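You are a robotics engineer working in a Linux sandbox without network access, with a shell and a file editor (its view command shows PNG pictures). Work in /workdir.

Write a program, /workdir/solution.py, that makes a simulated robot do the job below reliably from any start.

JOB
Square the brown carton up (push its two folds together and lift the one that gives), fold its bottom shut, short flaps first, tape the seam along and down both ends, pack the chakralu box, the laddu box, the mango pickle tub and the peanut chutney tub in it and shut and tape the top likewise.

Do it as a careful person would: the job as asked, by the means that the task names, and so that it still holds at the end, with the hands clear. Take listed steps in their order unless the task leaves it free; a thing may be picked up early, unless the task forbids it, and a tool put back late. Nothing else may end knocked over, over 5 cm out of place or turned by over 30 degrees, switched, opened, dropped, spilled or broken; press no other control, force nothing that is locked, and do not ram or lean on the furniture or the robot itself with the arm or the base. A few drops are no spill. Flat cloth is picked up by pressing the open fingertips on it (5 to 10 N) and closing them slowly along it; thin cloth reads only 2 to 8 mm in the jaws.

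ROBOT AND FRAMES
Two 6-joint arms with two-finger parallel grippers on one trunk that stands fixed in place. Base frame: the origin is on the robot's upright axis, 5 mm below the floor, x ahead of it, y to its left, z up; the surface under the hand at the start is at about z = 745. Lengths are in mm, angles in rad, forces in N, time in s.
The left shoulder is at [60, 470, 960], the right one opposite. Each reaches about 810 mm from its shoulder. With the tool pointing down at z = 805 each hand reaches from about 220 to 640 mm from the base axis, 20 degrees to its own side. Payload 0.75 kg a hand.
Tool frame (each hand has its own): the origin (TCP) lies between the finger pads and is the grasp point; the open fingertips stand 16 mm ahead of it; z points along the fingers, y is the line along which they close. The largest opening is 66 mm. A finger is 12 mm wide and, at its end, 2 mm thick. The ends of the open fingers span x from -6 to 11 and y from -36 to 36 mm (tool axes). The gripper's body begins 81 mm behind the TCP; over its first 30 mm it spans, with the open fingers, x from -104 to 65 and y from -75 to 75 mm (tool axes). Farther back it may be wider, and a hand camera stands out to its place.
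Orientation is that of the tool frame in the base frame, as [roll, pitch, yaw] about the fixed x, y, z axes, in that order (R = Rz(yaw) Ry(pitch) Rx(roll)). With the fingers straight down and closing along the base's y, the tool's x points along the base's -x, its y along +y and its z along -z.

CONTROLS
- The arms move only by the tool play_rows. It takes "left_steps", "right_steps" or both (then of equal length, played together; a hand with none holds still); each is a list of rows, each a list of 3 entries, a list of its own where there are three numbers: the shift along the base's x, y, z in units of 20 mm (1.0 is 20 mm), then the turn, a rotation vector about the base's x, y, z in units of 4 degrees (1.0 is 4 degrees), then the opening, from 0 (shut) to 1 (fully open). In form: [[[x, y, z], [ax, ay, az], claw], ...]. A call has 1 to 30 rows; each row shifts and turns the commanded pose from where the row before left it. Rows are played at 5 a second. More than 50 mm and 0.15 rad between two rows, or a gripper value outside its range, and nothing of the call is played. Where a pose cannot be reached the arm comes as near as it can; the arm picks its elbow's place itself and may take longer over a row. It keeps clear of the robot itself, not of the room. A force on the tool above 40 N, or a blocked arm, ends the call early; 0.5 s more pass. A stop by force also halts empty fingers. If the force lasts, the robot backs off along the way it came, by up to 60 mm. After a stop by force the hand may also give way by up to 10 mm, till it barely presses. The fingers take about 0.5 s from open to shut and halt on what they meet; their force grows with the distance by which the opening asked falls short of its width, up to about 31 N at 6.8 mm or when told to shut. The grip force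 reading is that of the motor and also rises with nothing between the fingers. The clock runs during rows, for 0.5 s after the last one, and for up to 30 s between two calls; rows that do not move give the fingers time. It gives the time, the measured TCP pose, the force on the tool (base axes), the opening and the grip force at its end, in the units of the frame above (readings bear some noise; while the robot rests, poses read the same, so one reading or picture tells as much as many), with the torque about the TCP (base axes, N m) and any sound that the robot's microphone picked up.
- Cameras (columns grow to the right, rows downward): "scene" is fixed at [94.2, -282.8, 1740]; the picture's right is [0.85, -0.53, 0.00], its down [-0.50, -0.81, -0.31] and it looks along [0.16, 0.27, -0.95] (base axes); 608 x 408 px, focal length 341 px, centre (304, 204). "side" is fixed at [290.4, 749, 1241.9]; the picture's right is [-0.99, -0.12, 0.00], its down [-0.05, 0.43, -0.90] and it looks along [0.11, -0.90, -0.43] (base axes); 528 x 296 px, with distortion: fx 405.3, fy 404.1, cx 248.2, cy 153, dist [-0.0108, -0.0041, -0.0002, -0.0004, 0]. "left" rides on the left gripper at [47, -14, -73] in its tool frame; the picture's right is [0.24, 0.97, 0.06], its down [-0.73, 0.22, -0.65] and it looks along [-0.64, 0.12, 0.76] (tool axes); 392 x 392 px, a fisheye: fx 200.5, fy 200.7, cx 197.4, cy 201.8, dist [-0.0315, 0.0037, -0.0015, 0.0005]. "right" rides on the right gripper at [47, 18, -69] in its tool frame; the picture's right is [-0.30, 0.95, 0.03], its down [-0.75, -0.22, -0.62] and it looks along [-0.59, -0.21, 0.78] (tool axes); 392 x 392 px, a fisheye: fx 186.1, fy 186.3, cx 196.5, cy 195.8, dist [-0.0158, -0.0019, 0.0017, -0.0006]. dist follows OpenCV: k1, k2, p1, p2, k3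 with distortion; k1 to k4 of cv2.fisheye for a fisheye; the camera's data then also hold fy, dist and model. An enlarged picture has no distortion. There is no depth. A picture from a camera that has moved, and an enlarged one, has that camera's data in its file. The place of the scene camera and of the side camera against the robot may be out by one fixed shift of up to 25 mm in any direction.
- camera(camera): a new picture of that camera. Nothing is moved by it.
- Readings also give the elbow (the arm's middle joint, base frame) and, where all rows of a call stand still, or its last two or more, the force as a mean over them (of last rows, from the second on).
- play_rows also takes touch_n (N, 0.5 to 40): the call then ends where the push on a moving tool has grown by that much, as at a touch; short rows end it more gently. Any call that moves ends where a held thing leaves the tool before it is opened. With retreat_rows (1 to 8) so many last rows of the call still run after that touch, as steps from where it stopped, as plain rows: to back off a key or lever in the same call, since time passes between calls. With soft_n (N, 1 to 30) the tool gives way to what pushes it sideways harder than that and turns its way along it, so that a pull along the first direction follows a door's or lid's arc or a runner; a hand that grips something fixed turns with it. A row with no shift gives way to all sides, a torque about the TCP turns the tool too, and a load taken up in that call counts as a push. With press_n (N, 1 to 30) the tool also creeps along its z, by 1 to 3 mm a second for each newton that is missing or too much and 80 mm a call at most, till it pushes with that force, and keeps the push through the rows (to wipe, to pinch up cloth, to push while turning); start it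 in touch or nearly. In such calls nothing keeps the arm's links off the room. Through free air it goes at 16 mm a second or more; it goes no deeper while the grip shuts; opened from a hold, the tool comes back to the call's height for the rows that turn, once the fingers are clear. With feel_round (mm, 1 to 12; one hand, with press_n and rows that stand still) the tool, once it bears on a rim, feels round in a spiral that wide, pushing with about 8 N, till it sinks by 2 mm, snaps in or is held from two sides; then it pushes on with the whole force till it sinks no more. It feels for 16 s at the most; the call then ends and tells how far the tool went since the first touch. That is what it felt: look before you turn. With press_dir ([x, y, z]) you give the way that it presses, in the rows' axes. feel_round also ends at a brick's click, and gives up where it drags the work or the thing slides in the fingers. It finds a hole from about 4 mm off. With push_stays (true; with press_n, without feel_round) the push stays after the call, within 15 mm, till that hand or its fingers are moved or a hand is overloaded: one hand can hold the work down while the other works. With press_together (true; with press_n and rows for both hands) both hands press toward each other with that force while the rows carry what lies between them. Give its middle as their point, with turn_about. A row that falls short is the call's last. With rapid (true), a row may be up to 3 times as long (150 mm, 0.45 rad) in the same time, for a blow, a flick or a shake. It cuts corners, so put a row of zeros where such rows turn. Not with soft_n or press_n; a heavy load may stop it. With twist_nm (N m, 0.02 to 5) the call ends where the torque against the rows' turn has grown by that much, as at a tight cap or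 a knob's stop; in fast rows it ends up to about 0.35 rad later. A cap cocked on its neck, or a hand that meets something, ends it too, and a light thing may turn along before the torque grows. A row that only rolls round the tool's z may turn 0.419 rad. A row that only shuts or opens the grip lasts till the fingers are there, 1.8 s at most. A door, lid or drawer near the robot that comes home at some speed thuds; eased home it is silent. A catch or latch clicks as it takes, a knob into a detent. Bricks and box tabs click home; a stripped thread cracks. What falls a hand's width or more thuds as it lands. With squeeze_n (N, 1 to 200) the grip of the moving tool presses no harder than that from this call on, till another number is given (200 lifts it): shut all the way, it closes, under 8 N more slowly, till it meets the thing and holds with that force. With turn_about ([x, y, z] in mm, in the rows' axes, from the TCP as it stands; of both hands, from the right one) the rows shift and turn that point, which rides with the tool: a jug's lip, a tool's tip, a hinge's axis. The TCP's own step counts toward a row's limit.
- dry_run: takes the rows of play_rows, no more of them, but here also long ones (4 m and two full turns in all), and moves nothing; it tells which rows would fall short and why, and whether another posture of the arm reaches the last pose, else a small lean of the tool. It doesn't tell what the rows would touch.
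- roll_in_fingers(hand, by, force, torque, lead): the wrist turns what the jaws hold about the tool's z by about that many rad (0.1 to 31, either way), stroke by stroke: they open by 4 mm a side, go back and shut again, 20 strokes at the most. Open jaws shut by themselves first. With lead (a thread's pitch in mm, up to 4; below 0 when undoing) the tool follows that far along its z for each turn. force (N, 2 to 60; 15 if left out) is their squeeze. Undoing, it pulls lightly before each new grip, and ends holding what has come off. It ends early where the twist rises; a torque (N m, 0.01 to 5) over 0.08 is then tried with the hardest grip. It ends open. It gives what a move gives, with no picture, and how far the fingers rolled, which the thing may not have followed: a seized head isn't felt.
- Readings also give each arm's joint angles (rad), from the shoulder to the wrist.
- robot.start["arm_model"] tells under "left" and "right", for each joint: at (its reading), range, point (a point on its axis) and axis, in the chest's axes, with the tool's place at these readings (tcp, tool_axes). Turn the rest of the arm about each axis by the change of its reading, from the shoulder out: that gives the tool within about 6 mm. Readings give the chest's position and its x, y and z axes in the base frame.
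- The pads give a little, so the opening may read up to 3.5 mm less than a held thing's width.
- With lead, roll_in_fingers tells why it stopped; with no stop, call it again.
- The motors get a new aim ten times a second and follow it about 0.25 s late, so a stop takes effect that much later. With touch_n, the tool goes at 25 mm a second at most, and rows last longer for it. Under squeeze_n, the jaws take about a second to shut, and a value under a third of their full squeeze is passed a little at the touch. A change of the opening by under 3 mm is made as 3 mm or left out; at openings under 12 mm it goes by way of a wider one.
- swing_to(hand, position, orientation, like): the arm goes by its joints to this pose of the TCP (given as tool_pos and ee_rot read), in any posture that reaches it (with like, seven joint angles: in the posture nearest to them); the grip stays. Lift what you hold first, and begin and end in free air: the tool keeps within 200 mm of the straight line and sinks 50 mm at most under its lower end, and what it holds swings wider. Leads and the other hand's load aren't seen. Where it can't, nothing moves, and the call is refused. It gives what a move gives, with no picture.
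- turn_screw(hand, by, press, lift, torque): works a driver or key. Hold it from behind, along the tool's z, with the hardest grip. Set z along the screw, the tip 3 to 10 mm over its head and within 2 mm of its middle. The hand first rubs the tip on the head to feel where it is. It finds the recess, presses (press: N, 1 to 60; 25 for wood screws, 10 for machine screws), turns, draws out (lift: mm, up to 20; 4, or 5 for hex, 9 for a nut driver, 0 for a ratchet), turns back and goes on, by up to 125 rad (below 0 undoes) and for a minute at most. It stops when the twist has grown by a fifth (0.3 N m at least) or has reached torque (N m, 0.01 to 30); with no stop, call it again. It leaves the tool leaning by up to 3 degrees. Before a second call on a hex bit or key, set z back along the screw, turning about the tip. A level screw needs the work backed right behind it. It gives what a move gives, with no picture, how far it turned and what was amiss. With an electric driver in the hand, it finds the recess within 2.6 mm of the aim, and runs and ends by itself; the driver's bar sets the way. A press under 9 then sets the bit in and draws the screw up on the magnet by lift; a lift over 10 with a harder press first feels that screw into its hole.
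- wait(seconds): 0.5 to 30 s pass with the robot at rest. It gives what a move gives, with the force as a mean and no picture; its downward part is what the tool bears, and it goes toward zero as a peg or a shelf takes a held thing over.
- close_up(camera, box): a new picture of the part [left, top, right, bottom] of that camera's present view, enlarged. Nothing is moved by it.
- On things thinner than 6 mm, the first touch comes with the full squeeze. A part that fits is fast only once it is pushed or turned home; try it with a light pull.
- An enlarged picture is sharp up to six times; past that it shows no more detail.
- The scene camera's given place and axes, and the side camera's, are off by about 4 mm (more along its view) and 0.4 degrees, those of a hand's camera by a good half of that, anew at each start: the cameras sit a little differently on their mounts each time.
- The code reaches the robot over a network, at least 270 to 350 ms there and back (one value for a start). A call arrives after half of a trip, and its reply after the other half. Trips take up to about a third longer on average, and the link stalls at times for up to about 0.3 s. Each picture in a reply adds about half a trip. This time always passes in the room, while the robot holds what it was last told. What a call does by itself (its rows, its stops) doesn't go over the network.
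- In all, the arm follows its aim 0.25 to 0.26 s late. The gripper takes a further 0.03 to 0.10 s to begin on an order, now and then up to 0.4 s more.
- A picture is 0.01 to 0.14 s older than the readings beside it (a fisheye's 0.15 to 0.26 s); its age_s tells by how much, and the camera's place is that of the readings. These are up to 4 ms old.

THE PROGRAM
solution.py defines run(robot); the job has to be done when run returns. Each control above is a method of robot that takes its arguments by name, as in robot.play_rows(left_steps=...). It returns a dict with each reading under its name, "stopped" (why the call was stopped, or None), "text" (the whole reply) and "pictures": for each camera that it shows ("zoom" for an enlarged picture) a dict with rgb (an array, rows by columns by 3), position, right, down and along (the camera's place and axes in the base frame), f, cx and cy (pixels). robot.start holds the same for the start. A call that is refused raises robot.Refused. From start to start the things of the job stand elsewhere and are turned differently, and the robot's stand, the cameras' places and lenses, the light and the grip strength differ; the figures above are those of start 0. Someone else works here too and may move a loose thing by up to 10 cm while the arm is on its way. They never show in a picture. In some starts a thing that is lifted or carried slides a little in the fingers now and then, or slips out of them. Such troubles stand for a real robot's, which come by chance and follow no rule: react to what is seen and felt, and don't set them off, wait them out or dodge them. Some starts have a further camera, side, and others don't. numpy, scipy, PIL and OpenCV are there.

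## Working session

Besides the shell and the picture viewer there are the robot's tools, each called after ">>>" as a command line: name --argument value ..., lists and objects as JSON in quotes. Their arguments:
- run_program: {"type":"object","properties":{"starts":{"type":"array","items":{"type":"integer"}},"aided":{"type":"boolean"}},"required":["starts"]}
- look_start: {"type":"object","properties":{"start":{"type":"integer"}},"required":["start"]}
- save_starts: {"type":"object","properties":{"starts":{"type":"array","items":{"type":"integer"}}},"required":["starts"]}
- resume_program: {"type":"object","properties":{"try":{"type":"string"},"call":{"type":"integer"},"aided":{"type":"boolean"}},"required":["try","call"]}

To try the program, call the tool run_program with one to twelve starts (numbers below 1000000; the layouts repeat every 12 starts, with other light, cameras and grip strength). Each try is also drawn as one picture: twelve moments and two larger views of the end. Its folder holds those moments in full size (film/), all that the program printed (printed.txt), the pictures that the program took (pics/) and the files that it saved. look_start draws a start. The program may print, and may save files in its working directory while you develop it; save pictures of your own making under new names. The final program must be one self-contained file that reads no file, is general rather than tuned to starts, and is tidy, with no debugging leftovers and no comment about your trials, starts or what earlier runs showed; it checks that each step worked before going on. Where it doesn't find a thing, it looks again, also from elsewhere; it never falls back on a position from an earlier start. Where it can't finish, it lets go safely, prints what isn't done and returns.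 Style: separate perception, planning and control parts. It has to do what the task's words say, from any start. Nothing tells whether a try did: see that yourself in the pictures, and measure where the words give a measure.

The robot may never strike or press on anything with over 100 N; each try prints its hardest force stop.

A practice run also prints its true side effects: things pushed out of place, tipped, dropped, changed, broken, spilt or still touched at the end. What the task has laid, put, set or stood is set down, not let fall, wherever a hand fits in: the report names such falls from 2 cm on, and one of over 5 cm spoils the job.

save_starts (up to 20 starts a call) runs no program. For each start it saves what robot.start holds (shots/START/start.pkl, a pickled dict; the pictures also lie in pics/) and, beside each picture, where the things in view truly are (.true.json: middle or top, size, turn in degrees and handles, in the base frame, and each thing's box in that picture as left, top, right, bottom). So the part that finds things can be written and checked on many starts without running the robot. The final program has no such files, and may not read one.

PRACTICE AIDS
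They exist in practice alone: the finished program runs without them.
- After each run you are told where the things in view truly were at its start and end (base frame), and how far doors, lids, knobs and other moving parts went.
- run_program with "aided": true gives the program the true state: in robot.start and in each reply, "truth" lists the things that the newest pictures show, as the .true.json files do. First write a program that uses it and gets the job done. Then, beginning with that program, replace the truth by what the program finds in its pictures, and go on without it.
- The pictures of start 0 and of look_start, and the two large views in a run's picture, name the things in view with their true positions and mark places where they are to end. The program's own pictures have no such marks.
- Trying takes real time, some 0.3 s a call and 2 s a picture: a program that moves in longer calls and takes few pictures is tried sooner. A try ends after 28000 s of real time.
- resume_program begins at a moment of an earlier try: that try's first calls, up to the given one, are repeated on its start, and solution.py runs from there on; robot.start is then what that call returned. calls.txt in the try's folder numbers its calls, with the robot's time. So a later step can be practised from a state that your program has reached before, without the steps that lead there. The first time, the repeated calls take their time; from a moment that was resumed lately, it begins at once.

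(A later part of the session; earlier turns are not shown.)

```bash
cd /workdir; ls; wc -l s/*.py; cat b.sh
```

```text
__pycache__
b.sh
c1.py
cal.pkl
cal073.pkl
cal1.py
cal2.py
extra.json
fake.py
fk.py
fr.py
go.sh
last.sh
lg.sh
mk.sh
mont.py
nl.py
ol.py
old
pics
pv.py
runs
s
shots
solution.py
src
st.py
start0
sub.py
t1.py
t10.py
t11.py
t12.py
t13.py
t14.py
t15.py
t16.py
t17.py
t18.py
t2.py
t3.py
t4.py
t5.py
t6.py
t7.py
t8.py
t9.py
tc.py
tg.py
tips.py
tl.py
tp.sh
tq.py
tr.py
tt.py
v
x
   170 s/a_geo.py
   258 s/b_models.py
   195 s/c_vision.py
   111 s/d_eyes.py
   176 s/e_room.py
   197 s/f_strokes.py
   188 s/g_control.py
   505 s/h_job.py
   141 s/z_dev.py
  1941 total
#!/bin/bash
# b.sh final | b.sh [STOP [RUN CALL]] : builds solution.py (dev build: logs, stop before the step named STOP or at the first 'fail', resume state)
cd /workdir; python3 - "$@" <<'P'
import sys,glob,base64
a=sys.argv[1:]; s='\n\n'.join(open(f).read() for f in sorted(glob.glob('s/[a-h]_*.py')))
if a[:1]!=['final']:
    s+='\n\n'+open('s/z_dev.py').read()
    if a and a[0]: s+='STOP = %r\n'%a[0]
    if len(a)>1: s+='STATE = %r\n'%base64.b64encode(open(glob.glob(f'runs/{a[1]}*/state_{a[2]}.pkl')[0],'rb').read()).decode()
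compile(s,'solution.py','exec'); open('solution.py','w').write(s); print(len(s.split('\n')),'lines')
P
```

```bash
cd /workdir; cat s/h_job.py
```

```text
# =========================================================================== job

def station(x, y, yaw):
    return BASE.moved((x, y, 0), yaw)


def best_of(plan, cases):
    """The ways that plan gives for the first of the cases that is good enough, or else for the best one."""
    best, best_merit, failure = None, -np.inf, Failed('there is no free place')
    for case in cases:
        try:
            ways = plan(*case)
        except Failed as error:
            failure = error
            continue
        merit = min(way.merit for way in ways)
        if merit > best_merit:
            best, best_merit = ways, merit
        if merit > 10:
            break
    if best is None:
        raise failure
    return best


class Worker:
    """What the steps of the job have in common: looking for things, getting at them, and moving them."""
    MIDDLE, TAPING = station(421, -110, -57.5), station(410, -176, -51.5)

    def __init__(self, robot):
        self.rig = Rig(robot)
        self.room, (self.left, self.right) = self.rig.room, self.rig.hands
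        self.eyes, self.things = Eyes(robot, self.room), self.room.things
        self.load, self.gun_home = None, None

    @property
    def carton(self):
        return self.things['carton']

    def nearest_hand(self, point):
        return min(self.rig.hands, key=lambda hand: math.dist(point, hand.arm.shoulder))

    def views_from(self, hand, postures):
        """The joint readings and the hand camera's view in each of the postures."""
        views = []
        for posture in postures:
            self.rig.travel(hand, posture, 1.0)
            self.rig.wait()
            views.append((hand.joints, self.eyes.from_hand(hand)))
        self.rig.park(hand)
        return views

    def seek(self, name, *guesses):
        """Finds a thing: where it is guessed to be, else anywhere in the scene camera's view, else with the hands' cameras."""
        if self.eyes.find(name, *guesses):
            return
        self.rig.park(*(hand for hand in self.rig.hands if not hand.held))
        if self.eyes.scan(name, guesses, self.eyes.tiles()) and self.eyes.find(name, self.things[name]):
            return
        if 'carton' in self.things and self.carton.encloses(guesses[0]) and self.things.get(name) is guesses[0]:
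            return  # it was let go in the carton, whose walls hide it
        for middle in [guesses[0].origin] + self.eyes.TILES:
            hand = next((self.rig.hands[hand is self.left] for hand in self.rig.hands if hand.held), self.nearest_hand(middle))
            views = self.views_from(hand, self.room.viewpoints(hand, middle, 2, distances=(330, 400)))
            if self.eyes.scan(name, guesses, [(middle, view) for _, view in views]):
                return
        raise Failed(f'the {name} is nowhere to be seen')

    def has_moved(self, name, before):
        """Finds a thing again. If someone has moved the gun from its place, it belongs where they left it."""
        self.seek(name, before)
        moved = not self.things[name].near(before, 8, 4)
        if moved and isinstance(before, Gun) and before.near(self.gun_home, 20, 10):
            self.gun_home = self.things[name]
        return moved

    def look_round(self):
        """Finds again whatever seems to have moved, and tells whether anything has."""
        return any([self.has_moved(name, self.things[name]) for name in self.eyes.moved_things()])

    def approach(self, plan):
        """Takes the hands to the beginning of the ways that plan gives. What is in the way is set aside first."""
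        for _ in range(6):
            ways = plan()
            blockers = sorted(name for way in ways for name in way.blockers)
            if blockers:
                self.set_aside(blockers[0], ways)
                continue
            for way in ways:
                self.rig.travel(way.hand, way.path[0], way.poses('ready')[0].grip)
            if not self.look_round() and all(np.allclose(way.hand.aim, way.path[0]) for way in ways):
                return ways
        raise Failed('the way could not be cleared')

    def hover(self, name, plan):
        """Takes a hand to just above a thing, by a way that is told in the thing's frame, and sees that it is still there."""
        def in_place():
            self.rig.wait()
            return self.eyes.locate(name, [(self.eyes.from_hand(way.hand), way.frame)], 20, 9, sure=0.35) and self.things[name].near(way.frame, 10, 6)

        for _ in range(3):
            way, = self.approach(plan)
            if in_place():
                way.frame = self.things[name]
                self.rig.arrive([way], 'over', 50, within=1.5)
                if in_place():
                    return way
                self.rig.perform([way], 'ready', 60)
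            self.rig.park()
            self.has_moved(name, way.frame)
        raise Failed(f'the {name} was not seen under the hand')

    def grasp(self, name, plan):
        """Shuts a hand on a thing and lifts it."""
        way = self.hover(name, plan)
        hand, thing = way.hand, way.frame
        self.rig.perform([way], 'reach', 40)
        if hand.tool.origin[2] > hand.goal.origin[2] + 8:
            raise Failed(f'the fingers did not get down beside the {name}')
        del self.things[name]
        self.load, hand.held, hand.weight = (name, way), way.poses('reach')[0].inner(thing), 0.0
        self.rig.jaws(hand, 0.0, squeeze_n=thing.SQUEEZE)
        self.rig.wait()
        if hand.has_lost_hold:
            raise Failed(f'the jaws missed the {name}')
        hand.weight = 0.6 * thing.WEIGHT * way.lifts
        self.rig.perform([way], 'lift', 55, 20)
        hand.weight /= 0.6
        return way

    def release(self):
        """Opens the jaws that hold the load, and takes it to rest where it is."""
        name, way = self.load
        hand = way.hand
        thing = hand.tool.outer(hand.held)
        self.things[name] = thing.but(axes=rot(UP, thing.yaw)).rested(self.room.table + 2 * CARD * self.carton.encloses(thing))
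        self.load, hand.held = None, None
        self.rig.jaws(hand, way.poses('ready')[0].grip)
        self.rig.jaws(hand, hand.grip, squeeze_n=200)

    def put_back(self):
        """Sets the load down where it was taken from."""
        name, way = self.load
        hand, poses = way.hand, way.poses('lift')
        strides = [hand.goal.strides(pose, 25, 10) for pose in poses]
        if min(strides) > 1:
            self.rig.travel(hand, hand.arm.posture(poses[-1], way.path[-1]))
        else:
            poses = poses[:1 + strides.index(1)]
        hand.weight *= 0.6
        self.rig.trace({hand: poses[::-1]}, 55, 20)
        self.release()
        self.rig.perform([way], 'ready', 60)
        self.rig.park()
        self.seek(name, self.things[name])

    def withdraw(self):
        """After a failure: frees the hands, puts back what they hold, and parks them."""
        for hand in self.rig.hands:
            thing = hand.held and hand.tool.outer(hand.held)
            if thing and (hand.has_lost_hold or thing.axes[2, 2] > 0.9 and thing.solid().lowest() < self.room.table + 12):
                self.release()
        for hand in self.rig.hands:
            self.rig.back_off(hand)
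        self.rig.park(*(hand for hand in self.rig.hands if not hand.held))
        if self.load:
            self.put_back()

    def shift(self, name, goals):
        """Moves a loose thing to the first of the goals that suits. Goods are lifted a little; the gun is drawn over the table."""
        def plan(goal):
            thing = self.things[name]
            lift, hand = 55 * isinstance(thing, Good), self.nearest_hand(thing.origin)
            return [self.room.choose(hand, thing, shifting, [thing.inner(goal)], [lift], grasps_of(thing, (0, 26, -20)), touching=[name], takes=thing)]

        way = self.grasp(name, lambda: best_of(plan, [(goal,) for goal in goals]))
        self.rig.perform([way], 'carry', 60)
        self.release()
        self.rig.perform([way], 'leave', 60)
        self.rig.park()
        self.seek(name, self.things[name], way.frame)

    def make_handy(self, name, plan, carton):
        """Shifts a thing if it lies awkwardly for the way that plan gives for it, with the carton standing so."""
        def handy(thing):
            try:
                way, = plan(thing)
            except Failed:
                return False
            way.hemmed(Room.gaps(way.swept, {'carton': carton.solid()}))
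            return way.ease > 0.1 and way.gap > 3

        if not handy(self.things[name]):
            self.shift(name, list(itertools.islice(filter(handy, self.free_places(name, (0, 15, -15, 30, -30))), 6)))

    def take(self, name, plan):
        self.make_handy(name, plan, self.carton)
        self.grasp(name, lambda: plan(self.things[name]))

    def free_places(self, name, turns=(0,)):
        """Places to which a loose thing may go, nearest first. It comes no nearer to the table's edge than is known to be safe."""
        thing, solids = self.things[name], self.room.solids(name, 'table').values()
        places = (thing.moved(rot(UP, azimuth) @ X * distance, turn) for distance in range(0, 220, 30) for turn in turns
                  for azimuth in range(0, 360, 30 if distance else 360))
        return (place for place in places if place.origin[0] > min(thing.origin[0] - 1, 360)
                and min(solid.distance(place.rim()).min() for solid in solids) > (35 if isinstance(thing, Good) else 15))

    def set_aside(self, name, ways):
        if self.load:
            raise Failed(f'the {name} is in the way')
        swept = np.vstack([way.swept for way in ways])
        self.rig.park()
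        places = (place for place in self.free_places(name) if (place.solid().distance(swept[:, :3]) - swept[:, 3]).min() > 20
                  and np.linalg.norm((place.rim() - self.MIDDLE.origin)[:, :2], axis=1).min() > 240)
        self.shift(name, list(itertools.islice(places, 12)))

    def carry(self, goals):
        """Takes the carton between both hands to the first of the goals that suits.
        A goal is a station, a roll about the carton's length, and a lift."""
        def plan(goal, roll, lift):
            stages = moving_carton(self.carton, goal, roll, lift)
            sweeps = np.insert(np.vstack([stage.rim() for stage in stages[2:]]), 3, 2.0, axis=1)
            pairs, ways = (0, 180, -20, 160, 20, 200, -40, 140, 40, 220)[:10 if roll else 2], []
            for hand in (self.right, self.left):
                leans = (0.24,) if roll else (0.8, 1.2) if hand is self.right and self.carton.flaps.any() else (0.24, 0.3)
                ways.append(self.room.choose(hand, BASE, clasping, [stages], [-hand.side], [27 if roll else 41], pairs, leans, (0.2, 0.0), sweeps=sweeps))
            ways[0].stages = stages
            return ways

        ways = self.approach(lambda: best_of(plan, goals))
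        first, *_, last = ways[0].stages
        self.rig.perform(ways, 'press', 30)
        self.rig.perform(ways, 'carry', 40, 18)
        self.things['carton'] = last
        self.rig.perform(ways, 'leave', 30)
        self.seek('carton', last, first.but(origin=last.origin, axes=rot(UP, last.yaw - first.yaw) @ first.axes).rested(self.room.table), first)
        self.rig.park()

    def bring(self, goal):
        """Has the carton stand at a station, with the end that is to be worked on uppermost."""
        for _ in range(6):
            if self.carton.roll:
                rolls = (-90, 90) if abs(self.carton.roll) == 180 else (-self.carton.roll,)
                self.carry([(station(*place), roll, lift) for lift in (14, 48) for place in ROLLING for roll in rolls])
            elif goal is None or self.carton.near(goal, 8, 2.5):
                return
            else:
                self.carry([(goal, 0, 0)])
        raise Failed('the carton could not be brought to its place')


ROLLING = [(415, -30, -70), (415, -30, -80), (415, -30, -90), (440, -30, -80), (390, -30, -80)]


class Job(Worker):
    """The steps of the job. Each of them checks its result, and is tried anew if it fails."""
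    TRIES = 5

    def __init__(self, robot):
        super().__init__(robot)
        self.tried, self.packed = 0, []
        self.todo = [('find the carton and calibrate the arms', self.calibrate), ('find the other things', self.survey),
                     ('square the carton up', self.square), *self.shutting('bottom'), ('turn the carton over', self.turn_over),
                     *((f'pack the {name}', self.pack, name) for name in GOODS), *self.shutting('top'), ('put the tape gun back', self.tidy)]

    def shutting(self, end):
        return [(f"fold the {end}'s short flaps", self.fold_short_flaps), (f"fold the {end}'s far flap", self.fold_far_flap),
                (f"fold the {end}'s near flap", self.fold_near_flap), (f'tape the {end}', self.tape)]

    def do(self):
        while self.todo and self.attempt(*self.todo[0]):
            self.todo.pop(0)
        if self.todo:
            self.attempt('let go', self.withdraw)
        print('Not done: ' + '; '.join(step[0] for step in self.todo) + '.' if self.todo else 'The carton is packed and taped.')

    def attempt(self, title, step, *arguments):
        for self.tried in range(self.TRIES):
            try:
                if self.tried:
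                    self.recover()
                step(*arguments)
                return True
            except Failed as failure:
                print(f'Trying to {title}: {failure}.')
        return False

    def recover(self):
        self.withdraw()
        if self.gun_home:
            self.look_round()

    def calibrate(self):
        """Finds the flat carton, and from both hands' views of it how the arms, the cameras and the table truly stand."""
        for hand in self.rig.hands:
            self.rig.swing(hand, hand.aim)
        self.rig.park()
        self.eyes.locate('leaflet', [(self.eyes.overhead(vec(720, 0, 850)[None], 420), Leaflet((690, 0, TABLE), rot(UP, -90)))], 280, 180)
        flat = Carton((410, -40, 0), rot(UP, -90) @ rot(X, 90), Carton.FLAT)
        self.seek('carton', *(flat.rested(TABLE + rise) for rise in (0, -13, 13, -26, 26)))
        shots = {hand.calibration: self.views_from(hand, self.room.viewpoints(hand, self.carton.origin, 14)) for hand in self.rig.hands}
        (carton, offsets, calibrations), counts = calibrate(self.carton, self.eyes.around([self.carton], 40), shots)
        if counts[:, 0].sum() < 0.85 * counts[:, 1].sum():
            raise Failed('the views of the carton do not agree')
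        self.things['carton'], self.eyes.offsets, self.room.table = carton, offsets, carton.solid().lowest()
        self.left.calibration, self.right.calibration = calibrations

    def survey(self):
        if 'leaflet' in self.things:
            self.eyes.find('leaflet', self.things['leaflet'].rested(self.room.table))
        tiles = self.eyes.tiles()
        for name, thing in {'tape gun': Gun(BASE.origin, BASE.axes), **GOODS}.items():
            guess = self.MIDDLE.outer(thing).rested(self.room.table)
            self.seek(name, self.things[name] if self.eyes.scan(name, [guess], tiles) else guess)
        self.gun_home = self.things['tape gun']

    def square(self):
        def plan(v, drift):
            wall = station(*self.carton.point(-WIDTH / 2 * vec(cos(self.carton.skew), sin(self.carton.skew), 0))[:2], self.carton.yaw).moved(UP * self.room.table)
            rise = (0, 1.5, -1.5)[self.tried % 3]
            return [self.room.choose(hand, wall, squaring, [-hand.side], [self.carton.skew], [v], [drift], [rise], (-1, 1), touching=('carton', 'table'))
                    for hand in self.rig.hands]

        def tip(way):
            return way.frame.local(way.hand.tool.point(Pose.TIP))

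        def span():
            return math.dist(*map(tip, ways))

        def standing(skew, u):
            return ways[0].frame.outer(self.carton.but(origin=X * (u + WIDTH / 2 * cos(skew)), axes=rot(X, 90), skew=skew)).rested(self.room.table)

        rig = self.rig
        if self.carton.skew > 78:
            return
        ways = self.approach(lambda: best_of(plan, itertools.product((-15, 15, -40, 40), (60, 30, 0))))
        rig.perform(ways, 'lower', 30)
        rig.feel({way.hand: -1.5 * UP for way in ways})
        for way in ways:
            way.frame = way.frame.moved(UP * tip(way)[2])
        rig.perform(ways, 'hover', 40)
        rig.arrive(ways, 'level', 20, within=0.6)
        rig.feel({way.hand: 1.5 * way.hand.side * way.frame.axes[:, 0] for way in ways})
        for way in ways:
            way.frame = way.frame.moved(way.frame.axes[:, 0] * (tip(way) - way.phases['squeeze'][0].point(Pose.TIP))[0])
        rig.perform(ways, 'squeeze', 20)
        if self.carton.skew < 25 and span() < LENGTH + WIDTH - 35:
            raise Failed('a fingertip slid off its fold')
        rig.perform(ways, 'lift', 40)
        if self.carton.skew < 25 and span() > LENGTH + WIDTH - 6:
            rig.trace({way.hand: way.poses('ready', 'hover', 'level', 'squeeze', 'lift')[::-1] for way in ways}, 40)
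            raise Failed('the folds did not part')
        rig.perform(ways, 'raise', 40)
        rig.perform(ways, 'straddle', 30)
        rig.perform(ways, 'hold', 40)
        u = tip(ways[0])[0] + END
        self.things['carton'] = standing(88, u)
        rig.perform(ways, 'give way', 100)
        rig.park(self.left)
        rig.perform(ways, 'bend', 40)
        rig.wait(2)
        rig.perform(ways, 'leave', 30)
        rig.park()
        self.seek('carton', *(standing(skew, u) for skew in (88, 78, 98, 66, 50, 30, 15, Carton.FLAT)))
        if self.carton.skew < 78:
            raise Failed('the carton has sprung back')

    def check_flaps(self, flaps, expected, least):
        self.things['carton'], before = self.carton.folded(flaps, expected), self.carton
        self.rig.park()
        self.seek('carton', self.carton, before)
        angles = self.eyes.flap_angles(*flaps)
        if min(angles) < least:
            self.things['carton'] = self.carton.folded(flaps, angles)
            raise Failed('a flap has sprung back')
        self.things['carton'] = self.carton.folded(flaps, expected)

    def fold_short_flaps(self):
        """Folds both short flaps right in, and holds them there till they have lost their spring."""
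        self.bring(self.MIDDLE)
        ways = self.approach(lambda: [self.room.choose(hand, self.carton, folding_a_short_flap, [-hand.side], (1, -1), (0, 0.15, -0.15, 0.3, -0.3))
                                      for hand in self.rig.hands])
        self.rig.perform(ways, 'fold', 30)
        self.rig.wait(25)
        self.rig.perform(ways, 'leave', 30)
        self.check_flaps([LEFT, RIGHT], 80, least=68)

    def fold_far_flap(self):
        rig = self.rig
        self.bring(self.MIDDLE)
        push, wedge = self.approach(lambda: [self.room.choose(self.left, self.carton, folding_the_far_flap, (1, -1), (0, -0.15, -0.3)),
                                             self.room.choose(self.right, self.carton, wedging_the_short_flaps)])
        rig.perform([wedge], 'lower', 50)
        rig.perform([wedge], 'wedge', 15)
        rig.jaws(self.right, 1.0)
        rig.perform([push], 'fold', 12)
        rig.jaws(self.right, 0.4)
        rig.perform([wedge], 'leave', 100)
        rig.wait(15)
        rig.perform([push], 'leave', 40)
        self.check_flaps([FAR], 52, least=40)

    def fold_near_flap(self):
        rig = self.rig
        self.bring(self.MIDDLE)
        push, brace = ways = self.approach(lambda: [self.room.choose(self.right, self.carton, folding_the_near_flap, (1, -1)),
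                                                    self.room.choose(self.left, self.carton, bracing_the_far_wall, (1, -1), (-0.45, -0.35))])
        rig.perform(ways, 'touch', 30)
        (stand,), outward, lean = brace.poses('touch'), self.carton.axes[:, 1], 0.0
        for pose in push.poses('fold'):
            lean = np.clip(lean + (self.left.tool.origin - stand.origin) @ outward, -3, 25)  # the soft arm must not yield
            rig.trace({self.right: [pose], self.left: [stand.moved(-lean * outward)]}, 8)
        rig.wait(15)
        rig.perform(ways, 'leave', 30)
        self.check_flaps([NEAR], 52, least=38)

    def lay_tape(self):
        """Makes one pass with the gun, while the other hand holds the flaps down."""
        rig, force = self.rig, 5.0 + self.tried % 3
        roller, holder = self.approach(lambda: [self.room.choose(self.right, self.carton, taping, [self.right.held], [force]),
                                                self.room.choose(self.left, self.carton, holding_the_flaps_down, (1, -1), (-28, -35))])
        rig.perform([holder], 'hold', 30)
        shut = self.carton.folded([NEAR, RIGHT, FAR, LEFT], 90)
        if not self.eyes.locate('carton', [(self.eyes.around([shut], 40), shut)], 25, 8):
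            raise Failed('the flaps did not go down')
        self.right.held = self.eyes.held_gun(self.right)
        roller = self.room.choose(self.right, self.carton, taping, [self.right.held], [force])
        rig.perform([roller], 'right end', 20, 12)
        rig.heard = ''
        rig.perform([roller], 'first half', 20, 12)
        if rig.heard.count('rip') < 2:
            raise Failed('no tape was heard to come off the roll')
        rig.perform([holder], 'give way', 35)
        rig.perform([roller], 'second half', 20, 12)
        rig.perform([roller], 'left end', 20, 12)
        rig.perform([roller], 'cut', 40, 15)
        rig.perform([holder], 'leave', 80)

    def is_taped(self):
        if not self.eyes.taped(self.eyes.around([self.carton]), [(u, 0, LONG_HINGE + CARD / 2) for u in range(-102, 103, 6)]):
            return False
        for hand in self.rig.hands:
            end = -hand.side
            postures = self.room.viewpoints(hand, self.carton.point((end * END, 0, 30)), 1, self.carton.yaw + 90 + 90 * end + vec(0, -25, 25), (25, 40), (150, 190))
            for _, view in self.views_from(hand, postures):
                if not self.eyes.taped(view, [(end * END, 0, z) for z in range(8, 45, 6)]):
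                    return False
        return True

    def tape(self):
        def lifting(gun):
            return [self.room.choose(self.right, gun, lifting_the_gun, (1, -1), (0, 30, -30), (0, -60, 60, -120), (0, -60, 60), touching=['tape gun'], takes=gun)]

        self.make_handy('tape gun', lifting, self.carton.but(origin=self.TAPING.origin, axes=self.TAPING.axes).rested(self.room.table))
        self.bring(self.TAPING)
        self.take('tape gun', lifting)
        self.lay_tape()
        self.rig.park(self.left)
        self.put_back()
        self.seek('carton', self.carton)
        if not self.is_taped():
            raise Failed('the tape does not run all the way')

    def turn_over(self):
        if self.carton.flaps[0].any():
            self.things['carton'] = self.carton.flipped()
        self.bring(None)

    def put_in(self, name):
        good = self.things[name]
        hand = self.nearest_hand(good.origin)

        def put():
            return best_of(lambda column, row: [self.room.choose(hand, self.carton, putting_in, [good], [hand.side], [column], [row])],
                           free_slots(good, self.packed))

        self.bring(station(407, 80 * hand.side, 4 * hand.side - 90) if good.is_tub else station(403, 37 * hand.side, 10 * hand.side - 90))
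        put()
        self.take(name, lambda thing: [self.room.choose(hand, thing, picking_up, grasps_of(thing), touching=[name])])
        way, = self.approach(put)
        self.rig.perform([way], 'lower', 40)
        self.release()
        self.rig.trace({hand: [pose.but(grip=1.0) for pose in way.poses('lower')[::-1]]}, 60)
        self.rig.park()
        self.seek('carton', self.carton)
        self.seek(name, self.things[name])

    def pack(self, name):
        if not self.carton.encloses(self.things[name]):
            self.put_in(name)
        if not self.carton.encloses(self.things[name]):
            raise Failed(f'the {name} lies outside the carton')
        self.packed.append(self.carton.inner(self.things.pop(name)))

    def tidy(self):
        self.look_round()
        if not self.things['tape gun'].near(self.gun_home, 25, 17):
            self.bring(self.MIDDLE)
            self.shift('tape gun', [self.gun_home])
        if not self.things['tape gun'].near(self.gun_home, 35, 22):
            raise Failed('the tape gun is not where it was')


def run(robot):
    Job(robot).do()
```

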